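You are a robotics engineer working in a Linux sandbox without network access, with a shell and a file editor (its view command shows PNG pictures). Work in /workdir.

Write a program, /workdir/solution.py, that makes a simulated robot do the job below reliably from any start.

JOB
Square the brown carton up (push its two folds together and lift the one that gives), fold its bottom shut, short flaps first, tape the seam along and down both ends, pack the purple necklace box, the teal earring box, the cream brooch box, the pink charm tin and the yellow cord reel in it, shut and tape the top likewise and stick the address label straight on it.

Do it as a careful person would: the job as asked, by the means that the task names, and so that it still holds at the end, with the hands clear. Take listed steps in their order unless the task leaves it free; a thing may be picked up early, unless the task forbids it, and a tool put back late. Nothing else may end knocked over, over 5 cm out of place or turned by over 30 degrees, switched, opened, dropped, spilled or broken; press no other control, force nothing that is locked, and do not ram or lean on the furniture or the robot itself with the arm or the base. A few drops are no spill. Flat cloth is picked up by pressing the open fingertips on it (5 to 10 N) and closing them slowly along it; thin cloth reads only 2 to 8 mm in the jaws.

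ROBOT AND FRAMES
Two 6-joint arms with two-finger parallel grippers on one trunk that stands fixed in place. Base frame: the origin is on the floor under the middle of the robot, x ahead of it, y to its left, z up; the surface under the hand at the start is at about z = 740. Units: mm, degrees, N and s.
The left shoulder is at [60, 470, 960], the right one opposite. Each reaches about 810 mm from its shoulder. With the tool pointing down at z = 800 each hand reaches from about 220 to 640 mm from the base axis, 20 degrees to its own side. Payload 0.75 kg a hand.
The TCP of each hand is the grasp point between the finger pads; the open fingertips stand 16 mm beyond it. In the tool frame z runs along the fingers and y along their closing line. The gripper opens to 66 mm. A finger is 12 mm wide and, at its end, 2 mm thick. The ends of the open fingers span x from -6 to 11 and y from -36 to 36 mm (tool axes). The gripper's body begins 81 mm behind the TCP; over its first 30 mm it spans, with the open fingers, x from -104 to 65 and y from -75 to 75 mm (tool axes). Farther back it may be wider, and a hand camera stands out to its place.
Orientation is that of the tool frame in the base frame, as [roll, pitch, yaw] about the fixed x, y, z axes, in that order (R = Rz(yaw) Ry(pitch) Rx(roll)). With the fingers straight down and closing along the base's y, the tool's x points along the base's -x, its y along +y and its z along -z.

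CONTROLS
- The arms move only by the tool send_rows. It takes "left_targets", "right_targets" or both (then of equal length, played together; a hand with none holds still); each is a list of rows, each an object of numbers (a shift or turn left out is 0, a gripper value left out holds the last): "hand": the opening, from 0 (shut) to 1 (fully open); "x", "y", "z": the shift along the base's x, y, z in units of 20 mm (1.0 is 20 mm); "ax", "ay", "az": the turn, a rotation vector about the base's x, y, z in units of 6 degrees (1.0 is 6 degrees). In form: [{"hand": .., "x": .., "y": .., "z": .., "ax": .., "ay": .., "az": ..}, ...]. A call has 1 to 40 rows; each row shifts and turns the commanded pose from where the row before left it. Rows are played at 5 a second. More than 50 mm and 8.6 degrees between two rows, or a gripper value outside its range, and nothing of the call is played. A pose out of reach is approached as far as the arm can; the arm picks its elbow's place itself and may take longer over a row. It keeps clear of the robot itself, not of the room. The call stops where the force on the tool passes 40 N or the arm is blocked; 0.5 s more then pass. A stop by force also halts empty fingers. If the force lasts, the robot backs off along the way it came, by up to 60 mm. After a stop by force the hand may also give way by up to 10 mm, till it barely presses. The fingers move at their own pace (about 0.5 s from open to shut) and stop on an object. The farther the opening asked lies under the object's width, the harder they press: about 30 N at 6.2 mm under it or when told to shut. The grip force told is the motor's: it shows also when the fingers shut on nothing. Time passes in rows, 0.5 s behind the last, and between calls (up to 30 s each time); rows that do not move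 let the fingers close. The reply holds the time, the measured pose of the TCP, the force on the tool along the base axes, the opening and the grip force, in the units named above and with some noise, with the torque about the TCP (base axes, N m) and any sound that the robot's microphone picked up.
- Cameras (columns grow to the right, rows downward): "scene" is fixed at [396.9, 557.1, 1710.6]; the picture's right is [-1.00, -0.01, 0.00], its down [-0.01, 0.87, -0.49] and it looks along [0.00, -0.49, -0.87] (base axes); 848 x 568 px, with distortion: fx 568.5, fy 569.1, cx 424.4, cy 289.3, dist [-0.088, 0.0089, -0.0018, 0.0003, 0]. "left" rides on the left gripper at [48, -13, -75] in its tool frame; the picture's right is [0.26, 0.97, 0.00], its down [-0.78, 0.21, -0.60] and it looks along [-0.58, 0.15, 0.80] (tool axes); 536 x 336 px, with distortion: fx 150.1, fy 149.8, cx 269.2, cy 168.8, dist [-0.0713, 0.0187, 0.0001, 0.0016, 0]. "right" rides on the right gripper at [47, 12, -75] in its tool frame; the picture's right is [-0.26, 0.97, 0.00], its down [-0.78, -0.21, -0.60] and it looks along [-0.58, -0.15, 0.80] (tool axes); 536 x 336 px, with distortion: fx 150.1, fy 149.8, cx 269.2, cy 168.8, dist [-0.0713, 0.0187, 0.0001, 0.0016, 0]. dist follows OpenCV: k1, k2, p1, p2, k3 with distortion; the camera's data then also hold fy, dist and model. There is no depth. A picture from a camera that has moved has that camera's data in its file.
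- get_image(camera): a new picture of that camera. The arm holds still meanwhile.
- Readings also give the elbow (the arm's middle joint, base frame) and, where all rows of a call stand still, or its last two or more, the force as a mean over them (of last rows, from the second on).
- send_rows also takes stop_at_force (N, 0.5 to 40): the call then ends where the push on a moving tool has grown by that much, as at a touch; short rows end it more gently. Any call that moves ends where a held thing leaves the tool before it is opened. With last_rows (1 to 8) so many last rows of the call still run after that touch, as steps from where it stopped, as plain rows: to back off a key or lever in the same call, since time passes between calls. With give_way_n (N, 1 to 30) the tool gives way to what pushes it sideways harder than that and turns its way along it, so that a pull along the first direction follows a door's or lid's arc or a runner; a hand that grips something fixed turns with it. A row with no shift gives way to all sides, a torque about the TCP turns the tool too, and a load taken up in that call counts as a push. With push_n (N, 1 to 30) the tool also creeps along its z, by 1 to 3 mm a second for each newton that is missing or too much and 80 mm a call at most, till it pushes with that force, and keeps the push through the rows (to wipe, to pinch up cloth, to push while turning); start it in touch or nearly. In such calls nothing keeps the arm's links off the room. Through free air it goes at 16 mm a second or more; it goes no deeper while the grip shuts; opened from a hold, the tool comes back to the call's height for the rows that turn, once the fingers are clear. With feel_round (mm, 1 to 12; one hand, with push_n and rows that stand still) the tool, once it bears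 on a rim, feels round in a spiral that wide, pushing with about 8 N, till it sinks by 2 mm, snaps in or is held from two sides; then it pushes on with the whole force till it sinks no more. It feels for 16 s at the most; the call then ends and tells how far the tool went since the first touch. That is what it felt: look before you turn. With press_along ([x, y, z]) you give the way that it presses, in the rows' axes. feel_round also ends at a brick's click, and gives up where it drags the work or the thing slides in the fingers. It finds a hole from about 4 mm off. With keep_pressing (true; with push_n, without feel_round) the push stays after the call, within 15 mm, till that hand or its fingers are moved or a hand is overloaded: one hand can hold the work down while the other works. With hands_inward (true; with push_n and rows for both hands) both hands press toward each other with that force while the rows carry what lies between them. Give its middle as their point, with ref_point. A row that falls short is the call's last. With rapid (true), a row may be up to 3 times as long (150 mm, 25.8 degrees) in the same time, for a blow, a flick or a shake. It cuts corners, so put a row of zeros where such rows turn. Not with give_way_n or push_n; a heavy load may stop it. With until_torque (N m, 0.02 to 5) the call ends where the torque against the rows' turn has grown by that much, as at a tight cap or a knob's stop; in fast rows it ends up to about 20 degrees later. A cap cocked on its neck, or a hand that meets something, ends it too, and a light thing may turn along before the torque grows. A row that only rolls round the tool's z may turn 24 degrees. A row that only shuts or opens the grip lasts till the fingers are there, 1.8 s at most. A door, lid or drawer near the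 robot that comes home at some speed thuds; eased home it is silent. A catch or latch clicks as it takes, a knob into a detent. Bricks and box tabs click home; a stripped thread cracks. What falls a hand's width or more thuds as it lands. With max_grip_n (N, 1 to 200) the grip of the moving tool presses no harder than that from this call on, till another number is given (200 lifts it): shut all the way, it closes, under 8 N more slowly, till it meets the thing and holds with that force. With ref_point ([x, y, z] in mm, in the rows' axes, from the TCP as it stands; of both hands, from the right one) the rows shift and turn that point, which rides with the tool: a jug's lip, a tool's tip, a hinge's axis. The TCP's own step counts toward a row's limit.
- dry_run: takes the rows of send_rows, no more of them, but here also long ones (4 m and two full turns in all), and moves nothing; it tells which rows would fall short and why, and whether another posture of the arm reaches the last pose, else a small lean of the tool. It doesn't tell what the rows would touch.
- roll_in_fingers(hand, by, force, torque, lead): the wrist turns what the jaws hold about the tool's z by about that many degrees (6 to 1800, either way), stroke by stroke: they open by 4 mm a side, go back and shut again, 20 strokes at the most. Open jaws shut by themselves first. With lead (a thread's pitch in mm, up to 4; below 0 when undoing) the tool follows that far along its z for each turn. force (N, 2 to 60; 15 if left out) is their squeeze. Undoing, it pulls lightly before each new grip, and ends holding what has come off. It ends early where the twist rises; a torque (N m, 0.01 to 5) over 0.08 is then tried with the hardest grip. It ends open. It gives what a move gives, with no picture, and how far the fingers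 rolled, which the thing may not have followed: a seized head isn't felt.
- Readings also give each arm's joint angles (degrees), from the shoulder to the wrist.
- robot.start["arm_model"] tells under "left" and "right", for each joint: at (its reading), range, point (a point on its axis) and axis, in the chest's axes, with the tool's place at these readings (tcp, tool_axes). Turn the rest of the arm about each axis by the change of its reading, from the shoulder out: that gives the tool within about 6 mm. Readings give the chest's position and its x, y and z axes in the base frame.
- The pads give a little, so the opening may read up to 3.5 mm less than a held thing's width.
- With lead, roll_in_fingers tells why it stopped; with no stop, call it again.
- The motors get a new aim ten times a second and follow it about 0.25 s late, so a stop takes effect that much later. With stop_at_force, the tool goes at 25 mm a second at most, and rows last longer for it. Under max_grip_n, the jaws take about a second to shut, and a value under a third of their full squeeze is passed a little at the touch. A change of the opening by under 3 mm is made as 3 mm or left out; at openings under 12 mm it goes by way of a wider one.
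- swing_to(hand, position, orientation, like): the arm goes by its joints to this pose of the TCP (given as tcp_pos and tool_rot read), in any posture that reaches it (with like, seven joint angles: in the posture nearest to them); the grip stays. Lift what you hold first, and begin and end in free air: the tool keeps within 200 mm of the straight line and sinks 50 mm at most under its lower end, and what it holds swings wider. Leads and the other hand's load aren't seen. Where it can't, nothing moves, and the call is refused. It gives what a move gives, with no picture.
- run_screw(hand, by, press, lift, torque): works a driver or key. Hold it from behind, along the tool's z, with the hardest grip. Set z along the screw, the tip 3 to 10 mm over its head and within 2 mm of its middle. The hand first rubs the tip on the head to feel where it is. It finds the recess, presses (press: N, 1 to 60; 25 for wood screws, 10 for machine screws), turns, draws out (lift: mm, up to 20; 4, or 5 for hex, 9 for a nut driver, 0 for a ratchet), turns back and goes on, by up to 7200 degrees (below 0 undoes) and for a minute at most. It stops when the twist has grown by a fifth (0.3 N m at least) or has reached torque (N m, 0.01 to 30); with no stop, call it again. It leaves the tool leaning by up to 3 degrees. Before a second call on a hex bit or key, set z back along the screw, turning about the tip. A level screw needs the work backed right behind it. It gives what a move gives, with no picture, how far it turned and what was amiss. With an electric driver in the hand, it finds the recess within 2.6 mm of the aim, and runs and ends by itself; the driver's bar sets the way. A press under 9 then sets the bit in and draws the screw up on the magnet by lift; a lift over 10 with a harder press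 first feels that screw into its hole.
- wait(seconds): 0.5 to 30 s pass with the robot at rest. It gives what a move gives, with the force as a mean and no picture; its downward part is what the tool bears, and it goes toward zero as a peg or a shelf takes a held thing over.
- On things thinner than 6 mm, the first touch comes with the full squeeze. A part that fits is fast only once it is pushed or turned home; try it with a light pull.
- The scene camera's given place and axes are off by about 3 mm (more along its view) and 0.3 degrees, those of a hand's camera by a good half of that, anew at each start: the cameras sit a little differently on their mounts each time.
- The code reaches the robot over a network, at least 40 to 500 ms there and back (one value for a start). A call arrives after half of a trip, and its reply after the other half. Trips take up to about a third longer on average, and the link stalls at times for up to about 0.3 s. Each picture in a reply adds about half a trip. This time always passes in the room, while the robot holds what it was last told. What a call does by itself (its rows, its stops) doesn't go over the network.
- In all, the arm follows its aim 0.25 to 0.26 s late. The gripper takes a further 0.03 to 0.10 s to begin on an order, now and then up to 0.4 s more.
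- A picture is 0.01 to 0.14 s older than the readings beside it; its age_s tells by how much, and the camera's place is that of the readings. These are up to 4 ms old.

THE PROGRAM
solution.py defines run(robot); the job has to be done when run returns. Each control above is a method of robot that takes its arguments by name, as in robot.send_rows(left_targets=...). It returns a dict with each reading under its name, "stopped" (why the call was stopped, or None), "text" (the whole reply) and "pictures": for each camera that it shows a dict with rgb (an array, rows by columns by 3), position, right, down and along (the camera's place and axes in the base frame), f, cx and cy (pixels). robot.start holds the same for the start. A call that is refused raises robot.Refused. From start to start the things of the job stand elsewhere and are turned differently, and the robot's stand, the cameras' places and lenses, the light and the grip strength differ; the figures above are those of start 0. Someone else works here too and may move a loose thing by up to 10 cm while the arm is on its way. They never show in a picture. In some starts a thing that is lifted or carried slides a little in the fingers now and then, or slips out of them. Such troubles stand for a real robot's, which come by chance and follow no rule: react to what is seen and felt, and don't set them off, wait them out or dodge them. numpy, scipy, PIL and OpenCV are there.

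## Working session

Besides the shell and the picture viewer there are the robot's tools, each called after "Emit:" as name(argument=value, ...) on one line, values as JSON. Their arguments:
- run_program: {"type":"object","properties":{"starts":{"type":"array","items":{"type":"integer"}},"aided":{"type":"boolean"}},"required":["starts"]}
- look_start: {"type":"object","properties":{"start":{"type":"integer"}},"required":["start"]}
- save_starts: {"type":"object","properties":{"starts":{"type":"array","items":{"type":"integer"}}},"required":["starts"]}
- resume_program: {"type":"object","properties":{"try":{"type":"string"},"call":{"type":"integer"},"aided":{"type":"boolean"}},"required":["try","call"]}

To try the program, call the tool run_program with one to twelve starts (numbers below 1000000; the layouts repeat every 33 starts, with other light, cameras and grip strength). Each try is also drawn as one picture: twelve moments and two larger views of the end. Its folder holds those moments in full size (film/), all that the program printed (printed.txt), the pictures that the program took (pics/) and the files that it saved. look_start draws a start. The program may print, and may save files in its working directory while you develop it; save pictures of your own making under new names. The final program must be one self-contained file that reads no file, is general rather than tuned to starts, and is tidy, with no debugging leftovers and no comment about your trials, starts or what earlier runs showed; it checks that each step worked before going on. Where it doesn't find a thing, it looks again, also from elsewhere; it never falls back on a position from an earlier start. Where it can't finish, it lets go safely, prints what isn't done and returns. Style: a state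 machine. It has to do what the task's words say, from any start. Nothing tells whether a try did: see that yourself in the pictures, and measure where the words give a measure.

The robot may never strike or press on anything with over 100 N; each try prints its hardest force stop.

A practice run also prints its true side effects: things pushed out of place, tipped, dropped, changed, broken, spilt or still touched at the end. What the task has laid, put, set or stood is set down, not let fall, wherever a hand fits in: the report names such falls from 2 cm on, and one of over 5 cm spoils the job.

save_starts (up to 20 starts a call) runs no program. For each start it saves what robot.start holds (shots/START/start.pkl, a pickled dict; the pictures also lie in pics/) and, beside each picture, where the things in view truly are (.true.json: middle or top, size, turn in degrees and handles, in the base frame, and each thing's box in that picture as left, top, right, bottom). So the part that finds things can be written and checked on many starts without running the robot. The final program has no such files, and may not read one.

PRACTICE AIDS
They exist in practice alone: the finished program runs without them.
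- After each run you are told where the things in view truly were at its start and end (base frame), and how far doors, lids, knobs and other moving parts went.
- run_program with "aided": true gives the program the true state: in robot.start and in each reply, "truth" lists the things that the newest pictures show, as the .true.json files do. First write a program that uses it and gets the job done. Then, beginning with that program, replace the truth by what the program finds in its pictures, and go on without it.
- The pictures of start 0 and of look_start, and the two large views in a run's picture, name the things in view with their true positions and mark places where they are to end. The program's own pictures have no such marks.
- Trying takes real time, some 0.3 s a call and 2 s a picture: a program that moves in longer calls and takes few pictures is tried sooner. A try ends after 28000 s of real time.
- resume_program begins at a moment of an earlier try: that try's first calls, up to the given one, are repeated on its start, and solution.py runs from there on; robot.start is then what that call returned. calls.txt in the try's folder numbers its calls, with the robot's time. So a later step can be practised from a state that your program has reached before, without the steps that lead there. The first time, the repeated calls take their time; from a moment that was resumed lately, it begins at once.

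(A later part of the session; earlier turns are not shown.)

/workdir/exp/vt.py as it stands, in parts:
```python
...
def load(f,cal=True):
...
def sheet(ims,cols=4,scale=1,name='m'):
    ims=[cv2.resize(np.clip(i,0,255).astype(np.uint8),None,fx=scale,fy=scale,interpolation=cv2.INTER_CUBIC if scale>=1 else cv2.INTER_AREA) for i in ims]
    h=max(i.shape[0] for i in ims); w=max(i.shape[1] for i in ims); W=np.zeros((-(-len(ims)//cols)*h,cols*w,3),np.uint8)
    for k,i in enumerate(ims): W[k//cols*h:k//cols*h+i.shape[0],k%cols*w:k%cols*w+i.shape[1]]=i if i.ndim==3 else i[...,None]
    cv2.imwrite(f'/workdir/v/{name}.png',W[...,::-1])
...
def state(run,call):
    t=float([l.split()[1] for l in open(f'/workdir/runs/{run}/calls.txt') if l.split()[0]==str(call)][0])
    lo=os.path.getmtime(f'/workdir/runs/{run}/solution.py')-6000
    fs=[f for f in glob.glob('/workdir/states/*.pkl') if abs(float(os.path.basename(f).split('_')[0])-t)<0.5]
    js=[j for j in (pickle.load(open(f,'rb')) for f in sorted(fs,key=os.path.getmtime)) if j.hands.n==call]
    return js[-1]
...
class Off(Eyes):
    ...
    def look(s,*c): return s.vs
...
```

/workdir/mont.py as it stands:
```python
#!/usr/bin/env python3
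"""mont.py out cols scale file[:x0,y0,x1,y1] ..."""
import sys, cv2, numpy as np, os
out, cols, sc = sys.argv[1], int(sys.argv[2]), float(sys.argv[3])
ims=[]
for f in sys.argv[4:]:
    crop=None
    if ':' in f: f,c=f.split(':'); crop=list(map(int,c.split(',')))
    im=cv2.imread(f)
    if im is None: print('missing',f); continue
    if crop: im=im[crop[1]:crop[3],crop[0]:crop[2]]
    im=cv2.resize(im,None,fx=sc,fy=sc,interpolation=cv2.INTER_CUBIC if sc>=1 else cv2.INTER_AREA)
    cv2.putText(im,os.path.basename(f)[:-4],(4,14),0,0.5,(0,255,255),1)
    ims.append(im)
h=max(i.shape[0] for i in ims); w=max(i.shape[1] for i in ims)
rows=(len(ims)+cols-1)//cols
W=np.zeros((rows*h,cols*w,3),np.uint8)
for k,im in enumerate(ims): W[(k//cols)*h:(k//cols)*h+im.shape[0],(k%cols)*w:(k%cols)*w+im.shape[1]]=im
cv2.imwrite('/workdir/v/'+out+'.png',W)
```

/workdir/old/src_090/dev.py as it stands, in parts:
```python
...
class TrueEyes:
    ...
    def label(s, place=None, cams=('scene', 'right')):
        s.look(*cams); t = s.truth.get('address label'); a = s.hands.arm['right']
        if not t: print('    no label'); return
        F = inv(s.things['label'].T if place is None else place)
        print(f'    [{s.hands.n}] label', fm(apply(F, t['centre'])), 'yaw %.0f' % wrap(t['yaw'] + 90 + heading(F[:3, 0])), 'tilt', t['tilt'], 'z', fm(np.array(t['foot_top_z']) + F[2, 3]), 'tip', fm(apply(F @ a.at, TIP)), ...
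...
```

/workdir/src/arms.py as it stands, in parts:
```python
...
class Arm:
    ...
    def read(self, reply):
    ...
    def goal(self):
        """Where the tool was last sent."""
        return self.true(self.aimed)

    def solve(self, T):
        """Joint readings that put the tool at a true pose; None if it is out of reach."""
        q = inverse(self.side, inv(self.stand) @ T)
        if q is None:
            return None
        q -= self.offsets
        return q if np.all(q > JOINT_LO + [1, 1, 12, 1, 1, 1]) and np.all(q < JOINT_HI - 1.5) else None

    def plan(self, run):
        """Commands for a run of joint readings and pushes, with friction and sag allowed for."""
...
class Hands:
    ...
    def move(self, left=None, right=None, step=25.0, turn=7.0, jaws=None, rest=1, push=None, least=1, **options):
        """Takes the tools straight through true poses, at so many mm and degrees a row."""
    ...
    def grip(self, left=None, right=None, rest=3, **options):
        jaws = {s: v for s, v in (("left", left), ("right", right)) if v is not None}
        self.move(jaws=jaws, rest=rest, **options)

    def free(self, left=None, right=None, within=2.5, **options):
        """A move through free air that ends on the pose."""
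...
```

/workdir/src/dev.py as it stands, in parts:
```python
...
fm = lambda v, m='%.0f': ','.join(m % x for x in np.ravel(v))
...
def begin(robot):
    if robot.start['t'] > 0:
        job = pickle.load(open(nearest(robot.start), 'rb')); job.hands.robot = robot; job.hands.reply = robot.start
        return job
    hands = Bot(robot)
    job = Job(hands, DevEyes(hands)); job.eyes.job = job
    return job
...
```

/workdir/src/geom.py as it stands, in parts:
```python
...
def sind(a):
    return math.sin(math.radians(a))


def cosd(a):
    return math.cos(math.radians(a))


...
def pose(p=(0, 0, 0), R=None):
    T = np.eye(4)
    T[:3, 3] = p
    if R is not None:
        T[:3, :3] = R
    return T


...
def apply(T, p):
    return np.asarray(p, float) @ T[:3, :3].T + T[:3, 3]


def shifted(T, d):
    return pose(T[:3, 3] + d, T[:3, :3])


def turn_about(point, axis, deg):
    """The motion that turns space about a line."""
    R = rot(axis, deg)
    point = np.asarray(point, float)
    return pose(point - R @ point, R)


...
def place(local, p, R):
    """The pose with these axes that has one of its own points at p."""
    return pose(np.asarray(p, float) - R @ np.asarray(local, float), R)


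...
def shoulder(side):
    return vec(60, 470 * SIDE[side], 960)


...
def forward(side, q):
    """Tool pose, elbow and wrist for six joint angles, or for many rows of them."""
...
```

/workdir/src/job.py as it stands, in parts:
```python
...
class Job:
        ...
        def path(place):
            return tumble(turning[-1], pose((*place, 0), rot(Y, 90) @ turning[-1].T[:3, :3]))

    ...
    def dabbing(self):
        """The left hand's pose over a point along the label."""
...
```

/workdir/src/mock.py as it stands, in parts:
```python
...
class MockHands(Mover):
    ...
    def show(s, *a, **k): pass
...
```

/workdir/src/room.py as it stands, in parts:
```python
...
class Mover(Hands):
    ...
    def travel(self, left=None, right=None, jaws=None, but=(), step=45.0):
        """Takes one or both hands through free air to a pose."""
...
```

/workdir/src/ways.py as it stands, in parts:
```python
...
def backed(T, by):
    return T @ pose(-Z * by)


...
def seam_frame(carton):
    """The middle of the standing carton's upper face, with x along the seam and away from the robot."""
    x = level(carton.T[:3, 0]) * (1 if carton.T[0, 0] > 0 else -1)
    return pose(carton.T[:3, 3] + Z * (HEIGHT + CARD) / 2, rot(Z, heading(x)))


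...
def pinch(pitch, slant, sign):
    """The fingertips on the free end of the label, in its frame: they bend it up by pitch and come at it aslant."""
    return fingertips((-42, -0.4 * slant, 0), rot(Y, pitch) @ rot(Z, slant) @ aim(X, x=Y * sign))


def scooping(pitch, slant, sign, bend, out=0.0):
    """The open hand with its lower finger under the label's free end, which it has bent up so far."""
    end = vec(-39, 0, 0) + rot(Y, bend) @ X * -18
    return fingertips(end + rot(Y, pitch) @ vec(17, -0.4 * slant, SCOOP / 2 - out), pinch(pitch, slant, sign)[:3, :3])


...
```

View /workdir/v/m.png

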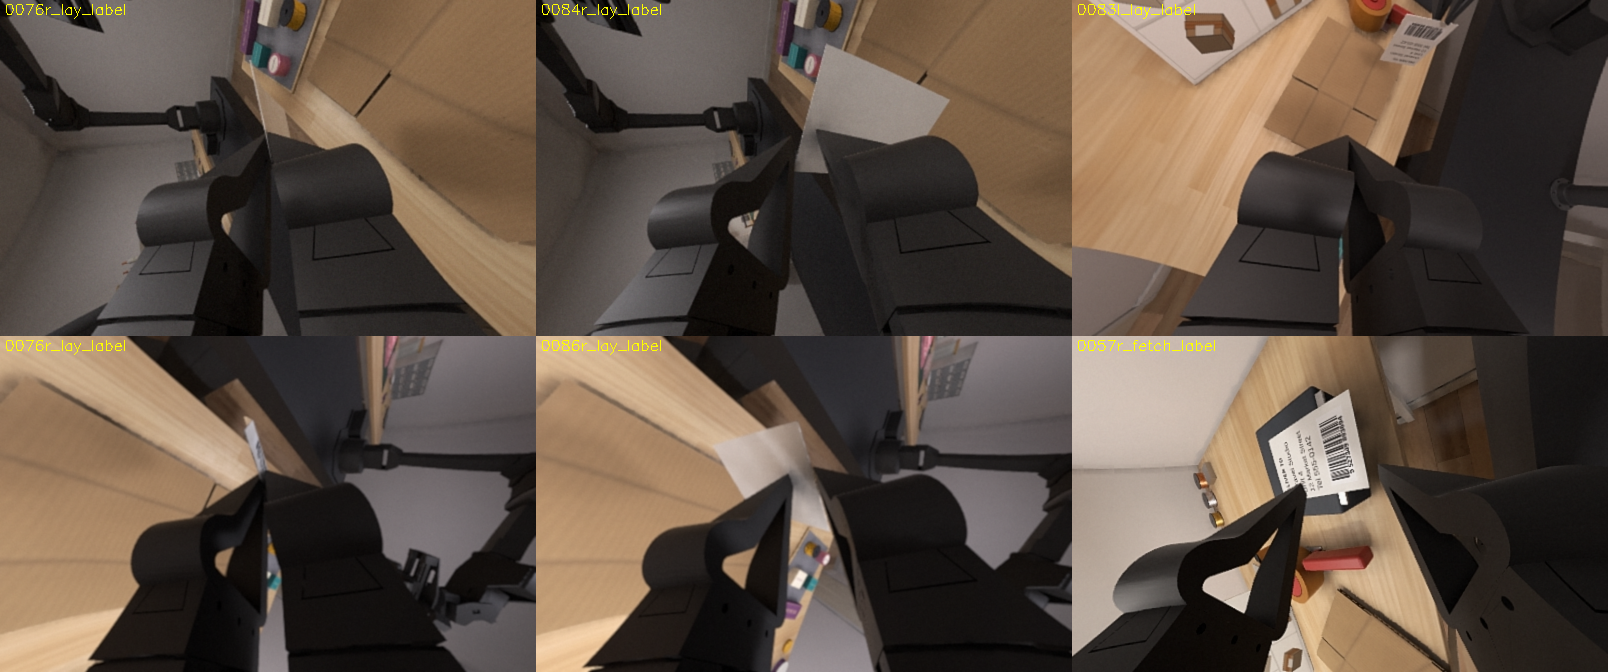

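```bash
cd /workdir; cat > solution.py <<'E'
import sys; sys.path[:0]=['/workdir/src','/workdir/exp']
from vt import *
def lab(j,tag):
    j.eyes.look('scene','left','right'); t=j.eyes.truth.get('address label'); a=j.arm['right']
    if t: c=apply(j.eyes.G,t['centre']); print(tag,j.hands.n,'from tip',fm(apply(inv(a.at),c)-TIP),t['centre'],t['foot_top_z'],'j',a.jaws,'F',a.force,'tip',fm(apply(inv(j.eyes.G)@a.at,TIP)))
def run(robot):
    if robot.start['t']<500:
        j=begin(robot); j.hands.grip(right=66,rest=5); lab(j,'opened'); 
        j.hands.move(right=turn_about(j.arm['right'].goal[:3,3],j.arm['right'].goal[:3,2],-60)@j.arm['right'].goal); lab(j,'rolled'); return
    j=state('093_start8',739); j.hands.robot=robot
    for h in SIDE: j.arm[h].read(robot.start)
    lab(j,'at 750')
    a=j.arm['right']; seam=seam_frame(j.carton); place=seam@pose(Y*26,rot(Z,180)); _,slant,sign=j.pinched
    P=lambda d: place @ shifted(pinch(40, slant, sign), vec(99 - 99 * cosd(d), 0, 99 * sind(d) + 3))
    d0=min((70,55,45,35,25,15,5),key=lambda d:gap(P(d),a.at)[0]); print('at',d0,gap(P(d0),a.at))
    a.aimed=a.solve(P(d0)); a.command=a.plan([(a.aimed,0*Z)])[0][0]
    for d in (25,15,10,5):
        if d<d0: j.hands.move(right=P(d),step=6); lab(j,'a%d'%d); j.hands.show('','r')
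    j.hands.move(right=shifted(a.goal,Z*8),jaws={'right':24},rest=4); lab(j,'opened'); j.hands.show('','r')
E
```

```text
(no output)
```

Emit:
resume_program(try="096_start2", call=77, aided=true)

```text
start 2: the program ran to its end; ended at 157 s after 10 calls; force stops 0; side effects: order label is still touched; order label does not stay where it was left; picture: runs/097_start2/film.png
truly, at the start (base frame, mm): brown carton middle [468.0, 55.0, 742.0], turned -91.0 degrees; purple necklace box middle [375.0, 452.0, 765.0], turned 1.0 degrees; brown carton inside top [423.0, 57.0, 818.0], turned -91.0 degrees; teal earring box middle [335.0, 348.0, 767.0], turned 1.0 degrees; cream brooch box middle [429.0, 355.0, 766.0], turned 1.0 degrees; pink charm tin middle [342.0, 249.0, 768.0], turned 4.0 degrees; yellow cord reel middle [436.0, 256.0, 769.0], turned 4.0 degrees; address label middle [331.0, -503.0, 815.0], turned -92.0 degrees; brown carton back bottom flap middle [375.0, -92.0, 751.0], turned to 0.0 degrees (shut 90.0, open 0.0); grey project board middle [383.0, 347.0, 745.0], turned 4.0 degrees; brown carton back wall middle [464.0, -94.0, 751.0], turned to 178.0 degrees (shut 90.0, open 0.0); brown carton front bottom flap middle [379.0, 58.0, 742.0], turned to 0.0 degrees (shut 90.0, open 0.0); brown carton left bottom flap middle [384.0, 93.0, 748.0], turned to 0.0 degrees (shut 90.0, open 0.0); brown carton left wall middle [469.0, 91.0, 748.0], turned to 2.0 degrees (shut 90.0, open 0.0); brown carton back top flap middle [553.0, -97.0, 751.0], turned to 0.0 degrees (shut 90.0, open 0.0); brown carton front top flap middle [557.0, 53.0, 742.0], turned to 0.0 degrees (shut 90.0, open 0.0)
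truly, at the end (base frame, mm): brown carton middle [468.0, 55.0, 742.0], turned -91.0 degrees; purple necklace box middle [375.0, 452.0, 765.0], turned 1.0 degrees; brown carton inside top [423.0, 57.0, 818.0], turned -91.0 degrees; teal earring box middle [335.0, 348.0, 767.0], turned 1.0 degrees; cream brooch box middle [429.0, 355.0, 766.0], turned 1.0 degrees; pink charm tin middle [342.0, 249.0, 768.0], turned 4.0 degrees; yellow cord reel middle [436.0, 256.0, 769.0], turned 4.0 degrees; address label middle [395.0, -23.0, 921.0], turned 85.0 degrees; brown carton back bottom flap middle [375.0, -92.0, 751.0], turned to 0.0 degrees (shut 90.0, open 0.0); brown carton back wall middle [464.0, -94.0, 751.0], turned to 178.0 degrees (shut 90.0, open 0.0); brown carton front bottom flap middle [379.0, 58.0, 742.0], turned to 0.0 degrees (shut 90.0, open 0.0); brown carton left bottom flap middle [384.0, 93.0, 748.0], turned to 0.0 degrees (shut 90.0, open 0.0); brown carton left wall middle [469.0, 91.0, 748.0], turned to 2.0 degrees (shut 90.0, open 0.0); brown carton back top flap middle [553.0, -97.0, 751.0], turned to 0.0 degrees (shut 90.0, open 0.0); brown carton front top flap middle [557.0, 53.0, 742.0], turned to 0.0 degrees (shut 90.0, open 0.0); grey project board middle [383.0, 347.0, 745.0], turned 4.0 degrees
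truly, parts that move: brown carton back bottom flap turns from 90 (shut) to 0 (open) degrees: 0 at the start, 0 to 0 on the way, 0 at the end; brown carton back wall turns from 90 (shut) to 0 (open) degrees: 178 at the start, 178 to 178 on the way, 178 at the end; brown carton front bottom flap turns from 90 (shut) to 0 (open) degrees: 0 at the start, 0 to 0 on the way, 0 at the end; brown carton left bottom flap turns from 90 (shut) to 0 (open) degrees: 0 at the start, 0 to 0 on the way, 0 at the end; brown carton left wall turns from 90 (shut) to 0 (open) degrees: 2 at the start, 2 to 2 on the way, 2 at the end; brown carton back top flap turns from 90 (shut) to 0 (open) degrees: 0 at the start, 0 to 0 on the way, 0 at the end; brown carton front top flap turns from 90 (shut) to 0 (open) degrees: 0 at the start, 0 to 0 on the way, 0 at the end; brown carton left top flap turns from 90 (shut) to 0 (open) degrees: 0 at the start, 0 to 0 on the way, 0 at the end
opened 82 from tip -13,71,21 [380.0, -53.0, 893.0] [830.0, 956.0] j 66.0 F [-10.5  -7.9   0. ] tip 358,-39,964
rolled 87 from tip -29,36,31 [391.0, -22.0, 921.0] [864.0, 978.0] j 66.0 F [-3.9 -3.1  1.1] tip 359,-39,964
```

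Emit:
resume_program(try="093_start8", call=749, aided=true)

```text
start 8: the program ran to its end; ended at 1497 s after 24 calls; force stops 0; side effects: order label is still touched; order carton back top is still touched; picture: runs/098_start8/film.png
truly, at the start (base frame, mm): brown carton middle [439.0, 102.0, 742.0], turned -79.0 degrees; purple necklace box middle [390.0, 424.0, 765.0], turned 67.0 degrees; brown carton inside top [396.0, 94.0, 818.0], turned -79.0 degrees; teal earring box middle [468.0, 345.0, 767.0], turned 67.0 degrees; cream brooch box middle [499.0, 433.0, 766.0], turned 68.0 degrees; pink charm tin middle [562.0, 311.0, 768.0], turned 70.0 degrees; yellow cord reel middle [594.0, 400.0, 769.0], turned 70.0 degrees; address label middle [447.0, -462.0, 815.0], turned -76.0 degrees; brown carton back bottom flap middle [380.0, -62.0, 751.0], turned to 0.0 degrees (shut 90.0, open 0.0); brown carton front bottom flap middle [352.0, 85.0, 742.0], turned to 0.0 degrees (shut 90.0, open 0.0); brown carton left bottom flap middle [349.0, 121.0, 748.0], turned to 0.0 degrees (shut 90.0, open 0.0); brown carton back wall middle [467.0, -45.0, 751.0], turned to 178.0 degrees (shut 90.0, open 0.0); grey project board middle [489.0, 388.0, 745.0], turned 70.0 degrees; brown carton left wall middle [433.0, 136.0, 748.0], turned to 2.0 degrees (shut 90.0, open 0.0); brown carton back top flap middle [554.0, -29.0, 751.0], turned to 0.0 degrees (shut 90.0, open 0.0); brown carton left top flap middle [516.0, 152.0, 748.0], turned to 0.0 degrees (shut 90.0, open 0.0)
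truly, at the end (base frame, mm): brown carton middle [348.0, -40.0, 792.0], turned 150.0 degrees; address label middle [378.0, 22.0, 848.0], turned 86.0 degrees; brown carton left top flap middle [447.0, -10.0, 836.0], turned to 94.4 degrees (shut 90.0, open 0.0); brown carton back top flap middle [400.0, 63.0, 843.0], turned to 90.4 degrees (shut 90.0, open 0.0); brown carton front top flap middle [367.0, -7.0, 843.0], turned to 90.3 degrees (shut 90.0, open 0.0); brown carton left wall middle [481.0, -27.0, 792.0], turned to 87.5 degrees (shut 90.0, open 0.0); brown carton back wall middle [419.0, 96.0, 792.0], turned to 92.5 degrees (shut 90.0, open 0.0); brown carton right top flap middle [320.0, 67.0, 836.0], turned to 95.1 degrees (shut 90.0, open 0.0); brown carton right wall middle [287.0, 84.0, 792.0], turned to 87.5 degrees (shut 90.0, open 0.0); red tape gun middle [491.0, -304.0, 769.0], turned -2.0 degrees; carton leaflet middle [823.0, -16.0, 873.0], turned -82.0 degrees; grey project board middle [489.0, 388.0, 745.0], turned 70.0 degrees
truly, parts that move: brown carton back bottom flap turns from 90 (shut) to 0 (open) degrees: 0 at the start, -1.8 to 90.5 on the way, 90 at the end; brown carton front bottom flap turns from 90 (shut) to 0 (open) degrees: 0 at the start, -2.7 to 90.5 on the way, 90 at the end; brown carton left bottom flap turns from 90 (shut) to 0 (open) degrees: 0 at the start, -0.3 to 160.5 on the way, 89.7 at the end; brown carton back wall turns from 90 (shut) to 0 (open) degrees: 178 at the start, 45 to 178 on the way, 92.5 at the end; brown carton left wall turns from 90 (shut) to 0 (open) degrees: 2 at the start, 2 to 135 on the way, 87.5 at the end; brown carton back top flap turns from 90 (shut) to 0 (open) degrees: 0 at the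 start, -113.7 to 90.5 on the way, 90.4 at the end; brown carton left top flap turns from 90 (shut) to 0 (open) degrees: 0 at the start, -0.1 to 158.3 on the way, 94.4 at the end; brown carton front top flap turns from 90 (shut) to 0 (open) degrees: 0 at the start, -117.9 to 90.4 on the way, 90.3 at the end
at 750 743 from tip -32,-15,33 [373.0, 35.0, 872.0] [844.0, 899.0] j 0.0 F [-20.7 -14.5   1.3] tip 418,25,888
at 25 (1.725996272564113, 0.5246758286156982)
a15 748 from tip -24,-30,25 [379.0, 38.0, 867.0] [844.0, 889.0] j 0.3 F [-13.2 -10.2  11. ] tip 423,24,863
  [748]  | R p=438,13,872 e=2,1,-10 r=0,2,-0 F=-13,-10,11 j=0
a10 753 from tip -30,-32,26 [378.0, 34.0, 857.0] [844.0, 869.0] j 2.7 F [-14.9 -12.8  11.4] tip 427,22,854
  [753]  | R p=442,12,863 e=4,1,-11 r=0,2,-1 F=-15,-13,11 j=3
a5 758 from tip -29,-37,21 [379.0, 33.0, 858.0] [844.0, 871.0] j 3.7 F [-15.2 -13.7  13.2] tip 428,22,849
  [758]  | R p=443,12,858 e=5,1,-8 r=0,2,-0 F=-15,-14,13 j=4
opened 763 from tip -38,-19,21 [378.0, 22.0, 848.0] [844.0, 851.0] j 23.1 F [15.6 13.6 -1.7] tip 425,24,855
  [763]  | R p=440,13,864 e=1,3,-9 r=0,1,-0 F=16,14,-2 j=23
```

```bash
cd /workdir; cat > solution.py <<'E'
import sys; sys.path[:0]=['/workdir/src','/workdir/exp']
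from vt import *
def lab(j,tag):
    j.eyes.look('right'); t=j.eyes.truth.get('address label'); a=j.arm['right']
    if t: j.hands.show(f"{tag} {t['centre']} {t['foot_top_z']}",'r')
def run(robot):
    j=state('093_start8',739); j.hands.robot=robot; hands=j.hands
    for h in SIDE: j.arm[h].read(robot.start)
    a=j.arm['right']; seam=seam_frame(j.carton); place=seam@pose(Y*26,rot(Z,180)); _,slant,sign=j.pinched
    P=lambda d: place @ shifted(pinch(40, slant, sign), vec(99 - 99 * cosd(d), 0, 99 * sind(d) + 3))
    a.aimed=a.solve(P(25)); a.command=a.plan([(a.aimed,0*Z)])[0][0]
    j.label_place=place; on=j.dabbing()
    hands.travel(left=on(70, 40), jaws={"left": 36}, but=("label",)); hands.move(left=on(70, 0), step=6, rest=0); hands.move(push={"left": -Z * 14}, least=4)
    lab(j,'pinned'); hands.grip(right=16,rest=4); lab(j,'opened')
    for k in range(8): hands.move(right=shifted(a.goal,place[:3,:3]@vec(-5,0,0)),step=4); lab(j,k)
E
```

```text
(no output)
```

Emit:
resume_program(try="093_start8", call=749, aided=true)

```text
start 8: the program ran to its end; ended at 1517 s after 32 calls; force stops 0; side effects: order label is still touched; order carton back top is still touched; picture: runs/099_start8/film.png
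truly, at the start (base frame, mm): brown carton middle [439.0, 102.0, 742.0], turned -79.0 degrees; purple necklace box middle [390.0, 424.0, 765.0], turned 67.0 degrees; brown carton inside top [396.0, 94.0, 818.0], turned -79.0 degrees; teal earring box middle [468.0, 345.0, 767.0], turned 67.0 degrees; cream brooch box middle [499.0, 433.0, 766.0], turned 68.0 degrees; pink charm tin middle [562.0, 311.0, 768.0], turned 70.0 degrees; yellow cord reel middle [594.0, 400.0, 769.0], turned 70.0 degrees; address label middle [447.0, -462.0, 815.0], turned -76.0 degrees; brown carton back bottom flap middle [380.0, -62.0, 751.0], turned to 0.0 degrees (shut 90.0, open 0.0); brown carton front bottom flap middle [352.0, 85.0, 742.0], turned to 0.0 degrees (shut 90.0, open 0.0); brown carton left bottom flap middle [349.0, 121.0, 748.0], turned to 0.0 degrees (shut 90.0, open 0.0); brown carton back wall middle [467.0, -45.0, 751.0], turned to 178.0 degrees (shut 90.0, open 0.0); grey project board middle [489.0, 388.0, 745.0], turned 70.0 degrees; brown carton left wall middle [433.0, 136.0, 748.0], turned to 2.0 degrees (shut 90.0, open 0.0); brown carton back top flap middle [554.0, -29.0, 751.0], turned to 0.0 degrees (shut 90.0, open 0.0); brown carton left top flap middle [516.0, 152.0, 748.0], turned to 0.0 degrees (shut 90.0, open 0.0)
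truly, at the end (base frame, mm): brown carton middle [344.0, -39.0, 792.0], turned 149.0 degrees; address label middle [405.0, 18.0, 856.0], turned 71.0 degrees; brown carton right top flap middle [318.0, 67.0, 836.0], turned to 95.1 degrees (shut 90.0, open 0.0); brown carton left top flap middle [443.0, -11.0, 836.0], turned to 94.4 degrees (shut 90.0, open 0.0); brown carton back top flap middle [398.0, 63.0, 843.0], turned to 90.5 degrees (shut 90.0, open 0.0); brown carton right wall middle [285.0, 86.0, 792.0], turned to 87.5 degrees (shut 90.0, open 0.0); brown carton left wall middle [477.0, -30.0, 792.0], turned to 87.5 degrees (shut 90.0, open 0.0); brown carton front top flap middle [364.0, -7.0, 843.0], turned to 90.3 degrees (shut 90.0, open 0.0); brown carton back wall middle [418.0, 95.0, 792.0], turned to 92.5 degrees (shut 90.0, open 0.0); red tape gun middle [491.0, -304.0, 769.0], turned -2.0 degrees; grey project board middle [489.0, 388.0, 745.0], turned 70.0 degrees; carton leaflet middle [823.0, -16.0, 873.0], turned -82.0 degrees
truly, parts that move: brown carton back bottom flap turns from 90 (shut) to 0 (open) degrees: 0 at the start, 0 to 0 on the way, 0 at the end; brown carton front bottom flap turns from 90 (shut) to 0 (open) degrees: 0 at the start, 0 to 0 on the way, 0 at the end; brown carton left bottom flap turns from 90 (shut) to 0 (open) degrees: 0 at the start, 0 to 0 on the way, 0 at the end; brown carton back wall turns from 90 (shut) to 0 (open) degrees: 178 at the start, 92.5 to 178 on the way, 92.5 at the end; brown carton left wall turns from 90 (shut) to 0 (open) degrees: 2 at the start, 2 to 87.5 on the way, 87.5 at the end; brown carton back top flap turns from 90 (shut) to 0 (open) degrees: 0 at the start, 0 to 90.5 on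 the way, 90.5 at the end; brown carton left top flap turns from 90 (shut) to 0 (open) degrees: 0 at the start, 0 to 94.5 on the way, 94.4 at the end; brown carton front top flap turns from 90 (shut) to 0 (open) degrees: 90.3 at the start, 90.3 to 90.3 on the way, 90.3 at the end
    [739] (0, 22, 1) 28.1
  [744] pinned [373.0, 35.0, 872.0] [844.0, 899.0] | R p=433,15,898 e=1,-0,-1 r=-0,-0,0 F=-20,-15,1 j=0
  [747] opened [376.0, 34.0, 869.0] [844.0, 894.0] | R p=433,15,898 e=2,-0,-0 r=-0,-0,0 F=-16,-12,1 j=16
  [750] 0 [376.0, 33.0, 857.0] [844.0, 869.0] | R p=436,12,872 e=0,-1,-26 r=-1,2,0 F=-18,-12,3 j=16
  [753] 1 [380.0, 31.0, 856.0] [844.0, 869.0] | R p=440,9,872 e=-0,-1,-26 r=-1,2,0 F=-17,-12,2 j=16
  [756] 2 [384.0, 29.0, 856.0] [844.0, 868.0] | R p=444,7,872 e=-0,-1,-26 r=-1,2,0 F=-22,-15,2 j=16
  [759] 3 [388.0, 27.0, 856.0] [844.0, 868.0] | R p=448,4,872 e=-0,-1,-26 r=-1,2,0 F=-22,-15,2 j=16
  [762] 4 [392.0, 24.0, 856.0] [844.0, 867.0] | R p=452,1,872 e=-1,-1,-27 r=-1,2,0 F=-23,-15,2 j=16
  [765] 5 [397.0, 23.0, 856.0] [844.0, 867.0] | R p=457,-1,872 e=-0,-1,-27 r=-1,2,0 F=-21,-14,2 j=16
  [768] 6 [401.0, 20.0, 856.0] [844.0, 867.0] | R p=461,-4,872 e=-1,-1,-26 r=-1,2,0 F=-24,-15,2 j=16
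  [771] 7 [405.0, 18.0, 856.0] [844.0, 867.0] | R p=465,-7,872 e=-0,-1,-27 r=-1,2,0 F=-25,-15,2 j=16
```

```bash
cd /workdir/exp; python3 -c "
from vt import *
for r in ('098_start8','099_start8'):
  for f in sorted(glob.glob(f'/workdir/runs/{r}/*r_*.pkl'))[:5]:
    a=pickle.load(open(f,'rb'))['arm']['right']; print(f[-20:],a.q,a.q-a.aimed,a.torque*10,'%.0f'%np.linalg.norm(forward('right',a.q)[2]-shoulder('right')),fm(a.command[:3,3]),fm(a.raw[:3,3]),fm(forward('right',a.q)[0][:3,3]))
"; cd ..; python3 mont.py m 3 1 runs/099_start8/0744r*.png runs/099_start8/0750r*.png runs/099_start8/0771r*.png; tail -32 runs/099_start8/calls.txt | head -14 | tr '\n' ';'
```

```text
/0743r_lay_label.pkl [ 37.1  52.4  53.6  56.8  75.2 151.7] [  1.8  28.6 -21.9   1.   -1.8  -6.9] [-1.  -1.9 -2.3] 565 373,-52,1073 427,10,898 427,10,897
/0748r_lay_label.pkl [ 36.4  56.1  52.1  58.7  75.3 150.3] [-0.2  2.4 -2.   1.   0.8  0.7] [0.7 4.1 3.1] 568 435,10,892 432,9,873 432,10,872
/0753r_lay_label.pkl [ 36.   57.3  51.5  58.8  75.1 149.9] [-0.4  2.7 -2.5  0.9  0.9  1.1] [1.1 4.7 3.1] 569 437,9,884 436,7,864 436,8,864
/0758r_lay_label.pkl [ 35.9  58.1  51.1  59.   74.9 149.1] [-0.4  2.6 -2.9  0.8  1.1  1.1] [0.5 4.4 3.8] 570 438,9,875 438,7,858 438,8,858
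/0763r_lay_label.pkl [ 36.3  56.7  52.3  58.5  74.4 148.6] [ 0.   1.9 -1.5  0.6  0.1 -0.2] [ 1.7 -1.  -2.1] 568 439,9,909 434,9,865 435,9,864
/0744r_lay_label.pkl [ 37.1  52.4  53.5  56.8  75.2 151.7] [-0.   0.6 -1.  -0.6  0.4  0.5] [-0.8 -2.4 -1.5] 565 430,13,934 427,10,898 427,11,897
/0747r_lay_label.pkl [ 37.   52.4  53.6  57.2  75.2 151.3] [-0.1  0.6 -0.9 -0.2  0.4  0.1] [-0.9 -1.7 -1.7] 565 430,13,934 427,10,899 428,11,898
/0750r_lay_label.pkl [ 36.6  55.7  52.1  57.   75.8 151.6] [-0.   3.4 -1.5 -0.3  0.3  0.3] [ 0.8 -1.  -1.8] 568 433,9,907 430,7,873 430,7,872
/0753r_lay_label.pkl [ 36.1  56.1  51.2  56.9  76.4 151.7] [-0.1  3.3 -1.4 -0.2  0.3  0.2] [ 0.7 -1.  -1.2] 570 437,6,907 434,4,873 434,5,873
/0756r_lay_label.pkl [ 35.7  56.6  50.3  56.7  76.9 151.8] [-0.   3.2 -1.3 -0.2  0.1  0.1] [ 1.3 -1.3 -3. ] 571 442,4,907 438,2,873 438,2,872
750 1488.0 s send_rows;751 1490.0 s send_rows;752 1491.7 s send_rows;753 1492.8 s wait;754 1493.0 s get_image;755 1494.7 s send_rows;756 1495.8 s wait;757 1496.0 s get_image;758 1497.5 s send_rows;759 1498.6 s wait;760 1498.8 s get_image;761 1500.1 s send_rows;762 1501.2 s wait;763 1501.4 s get_image;
```

View /workdir/v/m.png

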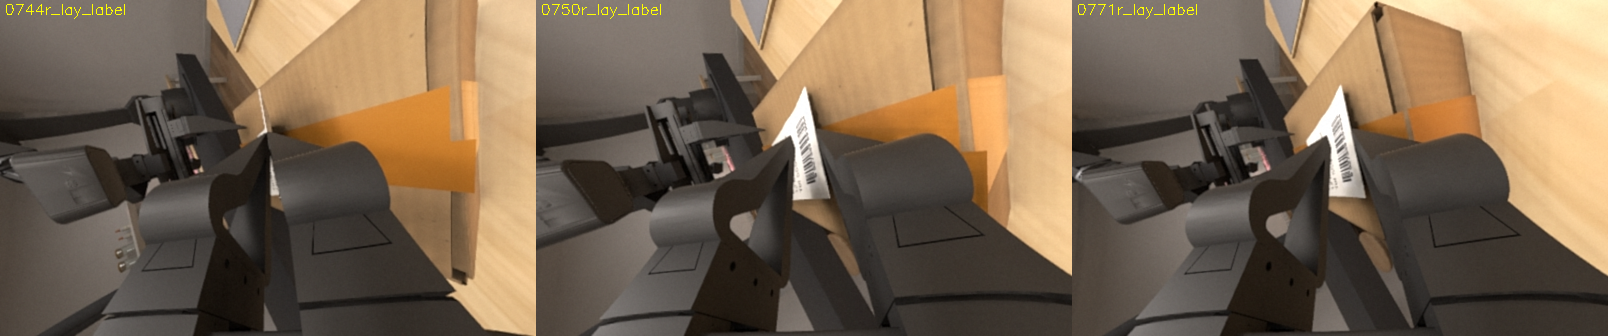

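```bash
cd /workdir; cat > solution.py <<'E'
import sys; sys.path[:0]=['/workdir/src','/workdir/exp']
from vt import *
def lab(j,tag):
    j.eyes.look('right'); t=j.eyes.truth.get('address label'); a=j.arm['right']
    if t: j.hands.show(f"{tag} {t['centre']} {t['foot_top_z']}",'r')
def run(robot):
    j=state('093_start8',739); j.hands.robot=robot; hands=j.hands
    for h in SIDE: j.arm[h].read(robot.start)
    a=j.arm['right']; seam=seam_frame(j.carton); place=seam@pose(Y*26,rot(Z,180)); _,slant,sign=j.pinched
    P=lambda d: place @ shifted(pinch(40, slant, sign), vec(99 - 99 * cosd(d), 0, 99 * sind(d) + 3))
    a.aimed=a.solve(P(45)); a.command,a.aimed,a.drift,_=a.plan([(a.solve(P(d)),0*Z) for d in (40,35,30,25)])[-1]
    j.label_place=place@pose(Y*20); on=j.dabbing()
    hands.travel(left=on(35, 40), jaws={"left": 36}, but=("label",)); hands.move(left=on(35, 0), step=6, rest=0); hands.move(push={"left": -Z * 14}, least=4)
    lab(j,'pinned'); hands.grip(right=16,rest=4); lab(j,'opened')
    for k in range(10): hands.move(right=shifted(a.goal,place[:3,:3]@vec(-4,0,0)),step=4); lab(j,k)
E
```

```text
(no output)
```

Emit:
resume_program(try="093_start8", call=749, aided=true)

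```text
start 8: the program ran to its end; ended at 1521 s after 38 calls; force stops 0; side effects: order label is still touched; picture: runs/100_start8/film.png
truly, at the start (base frame, mm): brown carton middle [439.0, 102.0, 742.0], turned -79.0 degrees; purple necklace box middle [390.0, 424.0, 765.0], turned 67.0 degrees; brown carton inside top [396.0, 94.0, 818.0], turned -79.0 degrees; teal earring box middle [468.0, 345.0, 767.0], turned 67.0 degrees; cream brooch box middle [499.0, 433.0, 766.0], turned 68.0 degrees; pink charm tin middle [562.0, 311.0, 768.0], turned 70.0 degrees; yellow cord reel middle [594.0, 400.0, 769.0], turned 70.0 degrees; address label middle [447.0, -462.0, 815.0], turned -76.0 degrees; brown carton back bottom flap middle [380.0, -62.0, 751.0], turned to 0.0 degrees (shut 90.0, open 0.0); brown carton front bottom flap middle [352.0, 85.0, 742.0], turned to 0.0 degrees (shut 90.0, open 0.0); brown carton left bottom flap middle [349.0, 121.0, 748.0], turned to 0.0 degrees (shut 90.0, open 0.0); brown carton back wall middle [467.0, -45.0, 751.0], turned to 178.0 degrees (shut 90.0, open 0.0); grey project board middle [489.0, 388.0, 745.0], turned 70.0 degrees; brown carton left wall middle [433.0, 136.0, 748.0], turned to 2.0 degrees (shut 90.0, open 0.0); brown carton back top flap middle [554.0, -29.0, 751.0], turned to 0.0 degrees (shut 90.0, open 0.0); brown carton left top flap middle [516.0, 152.0, 748.0], turned to 0.0 degrees (shut 90.0, open 0.0)
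truly, at the end (base frame, mm): brown carton middle [344.0, -39.0, 792.0], turned 149.0 degrees; address label middle [381.0, 31.0, 845.0], turned 77.0 degrees; brown carton right top flap middle [318.0, 68.0, 836.0], turned to 95.1 degrees (shut 90.0, open 0.0); brown carton back top flap middle [398.0, 63.0, 843.0], turned to 90.4 degrees (shut 90.0, open 0.0); brown carton left top flap middle [443.0, -11.0, 836.0], turned to 94.4 degrees (shut 90.0, open 0.0); brown carton front top flap middle [363.0, -6.0, 843.0], turned to 90.4 degrees (shut 90.0, open 0.0); brown carton right wall middle [285.0, 86.0, 792.0], turned to 87.5 degrees (shut 90.0, open 0.0); brown carton left wall middle [476.0, -29.0, 792.0], turned to 87.5 degrees (shut 90.0, open 0.0); brown carton back wall middle [417.0, 96.0, 792.0], turned to 92.5 degrees (shut 90.0, open 0.0); red tape gun middle [491.0, -304.0, 769.0], turned -2.0 degrees; carton leaflet middle [823.0, -16.0, 873.0], turned -82.0 degrees; grey project board middle [489.0, 388.0, 745.0], turned 70.0 degrees
truly, parts that move: brown carton back bottom flap turns from 90 (shut) to 0 (open) degrees: 0 at the start, 0 to 0 on the way, 0 at the end; brown carton front bottom flap turns from 90 (shut) to 0 (open) degrees: 0 at the start, 0 to 0 on the way, 0 at the end; brown carton left bottom flap turns from 90 (shut) to 0 (open) degrees: 0 at the start, 0 to 0 on the way, 0 at the end; brown carton back wall turns from 90 (shut) to 0 (open) degrees: 178 at the start, 92.5 to 178 on the way, 92.5 at the end; brown carton left wall turns from 90 (shut) to 0 (open) degrees: 2 at the start, 2 to 87.5 on the way, 87.5 at the end; brown carton back top flap turns from 90 (shut) to 0 (open) degrees: 0 at the start, 0 to 90.5 on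 the way, 90.4 at the end; brown carton left top flap turns from 90 (shut) to 0 (open) degrees: 0 at the start, 0 to 94.5 on the way, 94.4 at the end; brown carton front top flap turns from 90 (shut) to 0 (open) degrees: 90.3 at the start, 90.3 to 90.4 on the way, 90.4 at the end
    [739] (0, 22, 1) 26.6
  [744] pinned [374.0, 34.0, 871.0] [844.0, 898.0] | R p=432,15,897 e=1,-0,-2 r=-0,-0,1 F=-20,-14,1 j=0
  [747] opened [375.0, 32.0, 865.0] [844.0, 885.0] | R p=432,15,897 e=0,-0,-2 r=-0,-0,1 F=-12,-9,-1 j=16
  [750] 0 [376.0, 32.0, 863.0] [844.0, 883.0] | R p=436,13,898 e=2,-0,-0 r=-0,-0,0 F=-21,-15,1 j=16
  [753] 1 [381.0, 31.0, 845.0] [844.0, 845.0] | R p=440,10,898 e=1,-1,-1 r=-0,-0,0 F=-22,-15,1 j=16
  [756] 2 [381.0, 31.0, 845.0] [844.0, 845.0] | R p=442,8,898 e=1,-1,-1 r=-0,-0,-0 F=-22,-15,1 j=16
  [759] 3 [381.0, 31.0, 845.0] [844.0, 845.0] | R p=447,6,898 e=2,-1,-0 r=-0,-0,-0 F=-22,-15,1 j=16
  [762] 4 [381.0, 31.0, 845.0] [844.0, 845.0] | R p=449,4,898 e=1,-1,-1 r=-0,-0,-0 F=-22,-15,1 j=16
  [765] 5 [381.0, 31.0, 845.0] [844.0, 845.0] | R p=453,2,898 e=2,-1,-1 r=-0,-0,-0 F=-15,-10,1 j=16
  [768] 6 [381.0, 31.0, 845.0] [844.0, 845.0] | R p=457,-0,898 e=2,-1,-0 r=-0,-0,-0 F=-23,-15,1 j=16
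  [771] 7 [381.0, 31.0, 845.0] [844.0, 845.0] | R p=460,-2,897 e=1,-1,-1 r=-0,-0,-0 F=-24,-15,1 j=16
  [774] 8 [381.0, 31.0, 845.0] [844.0, 845.0] | R p=463,-4,898 e=1,-1,-1 r=-1,-0,-0 F=-24,-15,1 j=16
  [777] 9 [381.0, 31.0, 845.0] [844.0, 845.0] | R p=467,-7,898 e=1,-1,-0 r=-0,-0,-0 F=-24,-15,1 j=16
```

```bash
cd /workdir; python3 -c "
import json
for n in range(33):
    d=json.load(open(f'layouts/{n}.json')); t=d.get('address label'); g=d.get('red tape gun'); print(n,t and ([int(v) for v in t['centre'][:2]],int(t['yaw']+90)),g and [int(v) for v in g['centre'][:2]],end=' | ')"
cat > solution.py <<'E'
import sys; sys.path[:0]=['/workdir/src','/workdir/exp']
from vt import *
def run(robot):
    j=begin(robot); hands=j.hands; label=j.things['label']; choice=(62,-25,-1); ims=[]
    def lab(tag):
        v=j.eyes.look('right')[0]; t=j.eyes.truth.get('address label'); ims.append(v.rgb[30:230,120:420])
        if t: j.hands.show(f"{tag} {fm(apply(inv(label.T)@j.eyes.G,t['centre']))} {t['foot_top_z']}",'r')
    under = label.T @ scooping(*choice, 0, 7)
    hands.travel(right=backed(under,45), jaws={"right": SCOOP}); hands.free(right=backed(under, 25), step=10); lab('near')
    hands.move(right=under, step=6); lab('under')
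    for b in (0,20,41,62): hands.move(right=label.T@scooping(*choice,b), step=3); lab(b)
    for w in (32,16,0): hands.move(right=label.T@scooping(*choice,62,(SCOOP-w)/2), jaws={"right": w}, step=2.5, in_step=True); lab(w)
    sheet(ims,3,1.7)
E
```

```text
0 ([405, -452], -3) [450, -293] | 1 ([353, -465], -22) [493, -316] | 2 ([331, -503], -2) [454, -294] | 3 ([367, -423], -30) [475, -246] | 4 ([404, -510], 0) None | 5 ([342, -514], 25) [463, -300] | 6 ([314, -462], -5) None | 7 ([376, -467], -14) [425, -317] | 8 ([447, -462], 14) None | 9 ([428, -488], 35) None | 10 ([354, -460], 0) None | 11 ([454, -429], 1) None | 12 ([379, -427], -21) None | 13 ([393, -562], 34) [431, -346] | 14 ([397, -435], 8) None | 15 ([405, -442], 14) None | 16 ([335, -466], -18) None | 17 ([406, -486], -30) None | 18 ([328, -414], 10) None | 19 ([335, -468], -22) None | 20 ([393, -484], 27) [435, -284] | 21 ([354, -460], 0) [461, -309] | 22 ([347, -483], -13) None | 23 ([354, -460], 0) [461, -309] | 24 ([421, -523], -30) None | 25 ([364, -470], -19) None | 26 ([410, -505], -10) None | 27 ([410, -547], 6) None | 28 ([475, -485], 24) None | 29 ([414, -463], -15) [457, -287] | 30 ([356, -415], -27) [486, -236] | 31 ([333, -454], 11) None | 32 ([361, -402], -2) None | 
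```

Emit:
resume_program(try="096_start6", call=49, aided=true)

```text
start 6: the program ran to its end; ended at 159 s after 29 calls; force stops 0; side effects: order label is still touched; picture: runs/101_start6/film.png
truly, at the start (base frame, mm): brown carton middle [457.0, 46.0, 742.0], turned -125.0 degrees; purple necklace box middle [540.0, 352.0, 765.0], turned -87.0 degrees; brown carton inside top [420.0, 71.0, 818.0], turned -125.0 degrees; teal earring box middle [436.0, 389.0, 767.0], turned -87.0 degrees; cream brooch box middle [446.0, 296.0, 766.0], turned -87.0 degrees; pink charm tin middle [337.0, 379.0, 768.0], turned -84.0 degrees; yellow cord reel middle [346.0, 285.0, 769.0], turned -84.0 degrees; address label middle [314.0, -462.0, 815.0], turned -95.0 degrees; brown carton back bottom flap middle [298.0, -26.0, 751.0], turned to 0.0 degrees (shut 90.0, open 0.0); brown carton right bottom flap middle [281.0, -57.0, 744.0], turned to -0.0 degrees (shut 90.0, open 0.0); brown carton back wall middle [370.0, -77.0, 751.0], turned to 178.0 degrees (shut 90.0, open 0.0); grey project board middle [436.0, 341.0, 745.0], turned -84.0 degrees; brown carton back top flap middle [443.0, -128.0, 751.0], turned to 0.0 degrees (shut 90.0, open 0.0); brown carton front bottom flap middle [384.0, 97.0, 742.0], turned to 0.0 degrees (shut 90.0, open 0.0); brown carton left bottom flap middle [407.0, 123.0, 748.0], turned to 0.0 degrees (shut 90.0, open 0.0); brown carton left wall middle [477.0, 74.0, 748.0], turned to 2.0 degrees (shut 90.0, open 0.0)
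truly, at the end (base frame, mm): brown carton middle [457.0, 46.0, 742.0], turned -125.0 degrees; purple necklace box middle [540.0, 352.0, 765.0], turned -87.0 degrees; brown carton inside top [420.0, 71.0, 818.0], turned -125.0 degrees; teal earring box middle [436.0, 389.0, 767.0], turned -87.0 degrees; cream brooch box middle [446.0, 296.0, 766.0], turned -87.0 degrees; pink charm tin middle [337.0, 379.0, 768.0], turned -84.0 degrees; yellow cord reel middle [346.0, 285.0, 769.0], turned -84.0 degrees; address label middle [289.0, -460.0, 853.0], turned -95.0 degrees; label feeder middle [340.0, -464.0, 777.0], turned -95.0 degrees; red tape gun middle [459.0, -289.0, 769.0], turned 8.0 degrees; brown carton left bottom flap middle [407.0, 123.0, 748.0], turned to 0.0 degrees (shut 90.0, open 0.0); brown carton front bottom flap middle [384.0, 97.0, 742.0], turned to 0.0 degrees (shut 90.0, open 0.0); grey project board middle [436.0, 341.0, 745.0], turned -84.0 degrees; brown carton right top flap middle [419.0, -155.0, 744.0], turned to -0.0 degrees (shut 90.0, open 0.0); brown carton left wall middle [477.0, 74.0, 748.0], turned to 2.0 degrees (shut 90.0, open 0.0); brown carton back top flap middle [443.0, -128.0, 751.0], turned to 0.0 degrees (shut 90.0, open 0.0)
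truly, parts that move: brown carton back bottom flap turns from 90 (shut) to 0 (open) degrees: 0 at the start, 0 to 0 on the way, 0 at the end; brown carton right bottom flap turns from 90 (shut) to 0 (open) degrees: -0 at the start, -0 to -0 on the way, -0 at the end; brown carton back wall turns from 90 (shut) to 0 (open) degrees: 178 at the start, 178 to 178 on the way, 178 at the end; brown carton back top flap turns from 90 (shut) to 0 (open) degrees: 0 at the start, 0 to 0 on the way, 0 at the end; brown carton front bottom flap turns from 90 (shut) to 0 (open) degrees: 0 at the start, 0 to 0 on the way, 0 at the end; brown carton left bottom flap turns from 90 (shut) to 0 (open) degrees: 0 at the start, 0 to 0 on the way, 0 at the end; brown carton left wall turns from 90 (shut) to 0 (open) degrees: 2 at the start, 2 to 2 on the way, 2 at the end; brown carton front top flap turns from 90 (shut) to 0 (open) degrees: 0 at the start, 0 to 0 on the way, 0 at the end
  [54] near 0,-3,0 [814.0, 816.0] | R p=271,-426,842 e=-0,-0,1 r=0,0,0 F=7,9,-7 j=50
  [57] under 0,-3,0 [814.0, 816.0] | R p=279,-438,820 e=-1,-1,-1 r=0,-0,-0 F=1,3,7 j=50
  [60] 0 0,-3,1 [815.0, 816.0] | R p=285,-438,823 e=-1,-0,-2 r=0,1,0 F=-2,-1,-11 j=50
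  [63] 20 0,-3,4 [815.0, 823.0] | R p=286,-439,830 e=-2,-1,-1 r=0,0,-0 F=-2,-1,-11 j=50
  [66] 41 1,-3,7 [815.0, 829.0] | R p=288,-439,835 e=-3,-1,-1 r=1,0,-0 F=-3,-0,-11 j=50
  [69] 62 3,-2,11 [815.0, 838.0] | R p=293,-440,840 e=-3,-1,-0 r=0,0,-0 F=-5,0,-9 j=50
  [72] 32 3,-2,12 [815.0, 839.0] | R p=288,-438,837 e=-1,-0,1 r=1,-1,0 F=2,2,7 j=32
  [75] 16 3,-2,12 [815.0, 838.0] | R p=281,-439,831 e=-0,-1,-1 r=0,-0,-0 F=3,2,7 j=16
  [78] 0 -25,-4,38 [815.0, 890.0] | R p=283,-438,835 e=8,-1,6 r=-1,-2,1 F=19,-2,14 j=0
```

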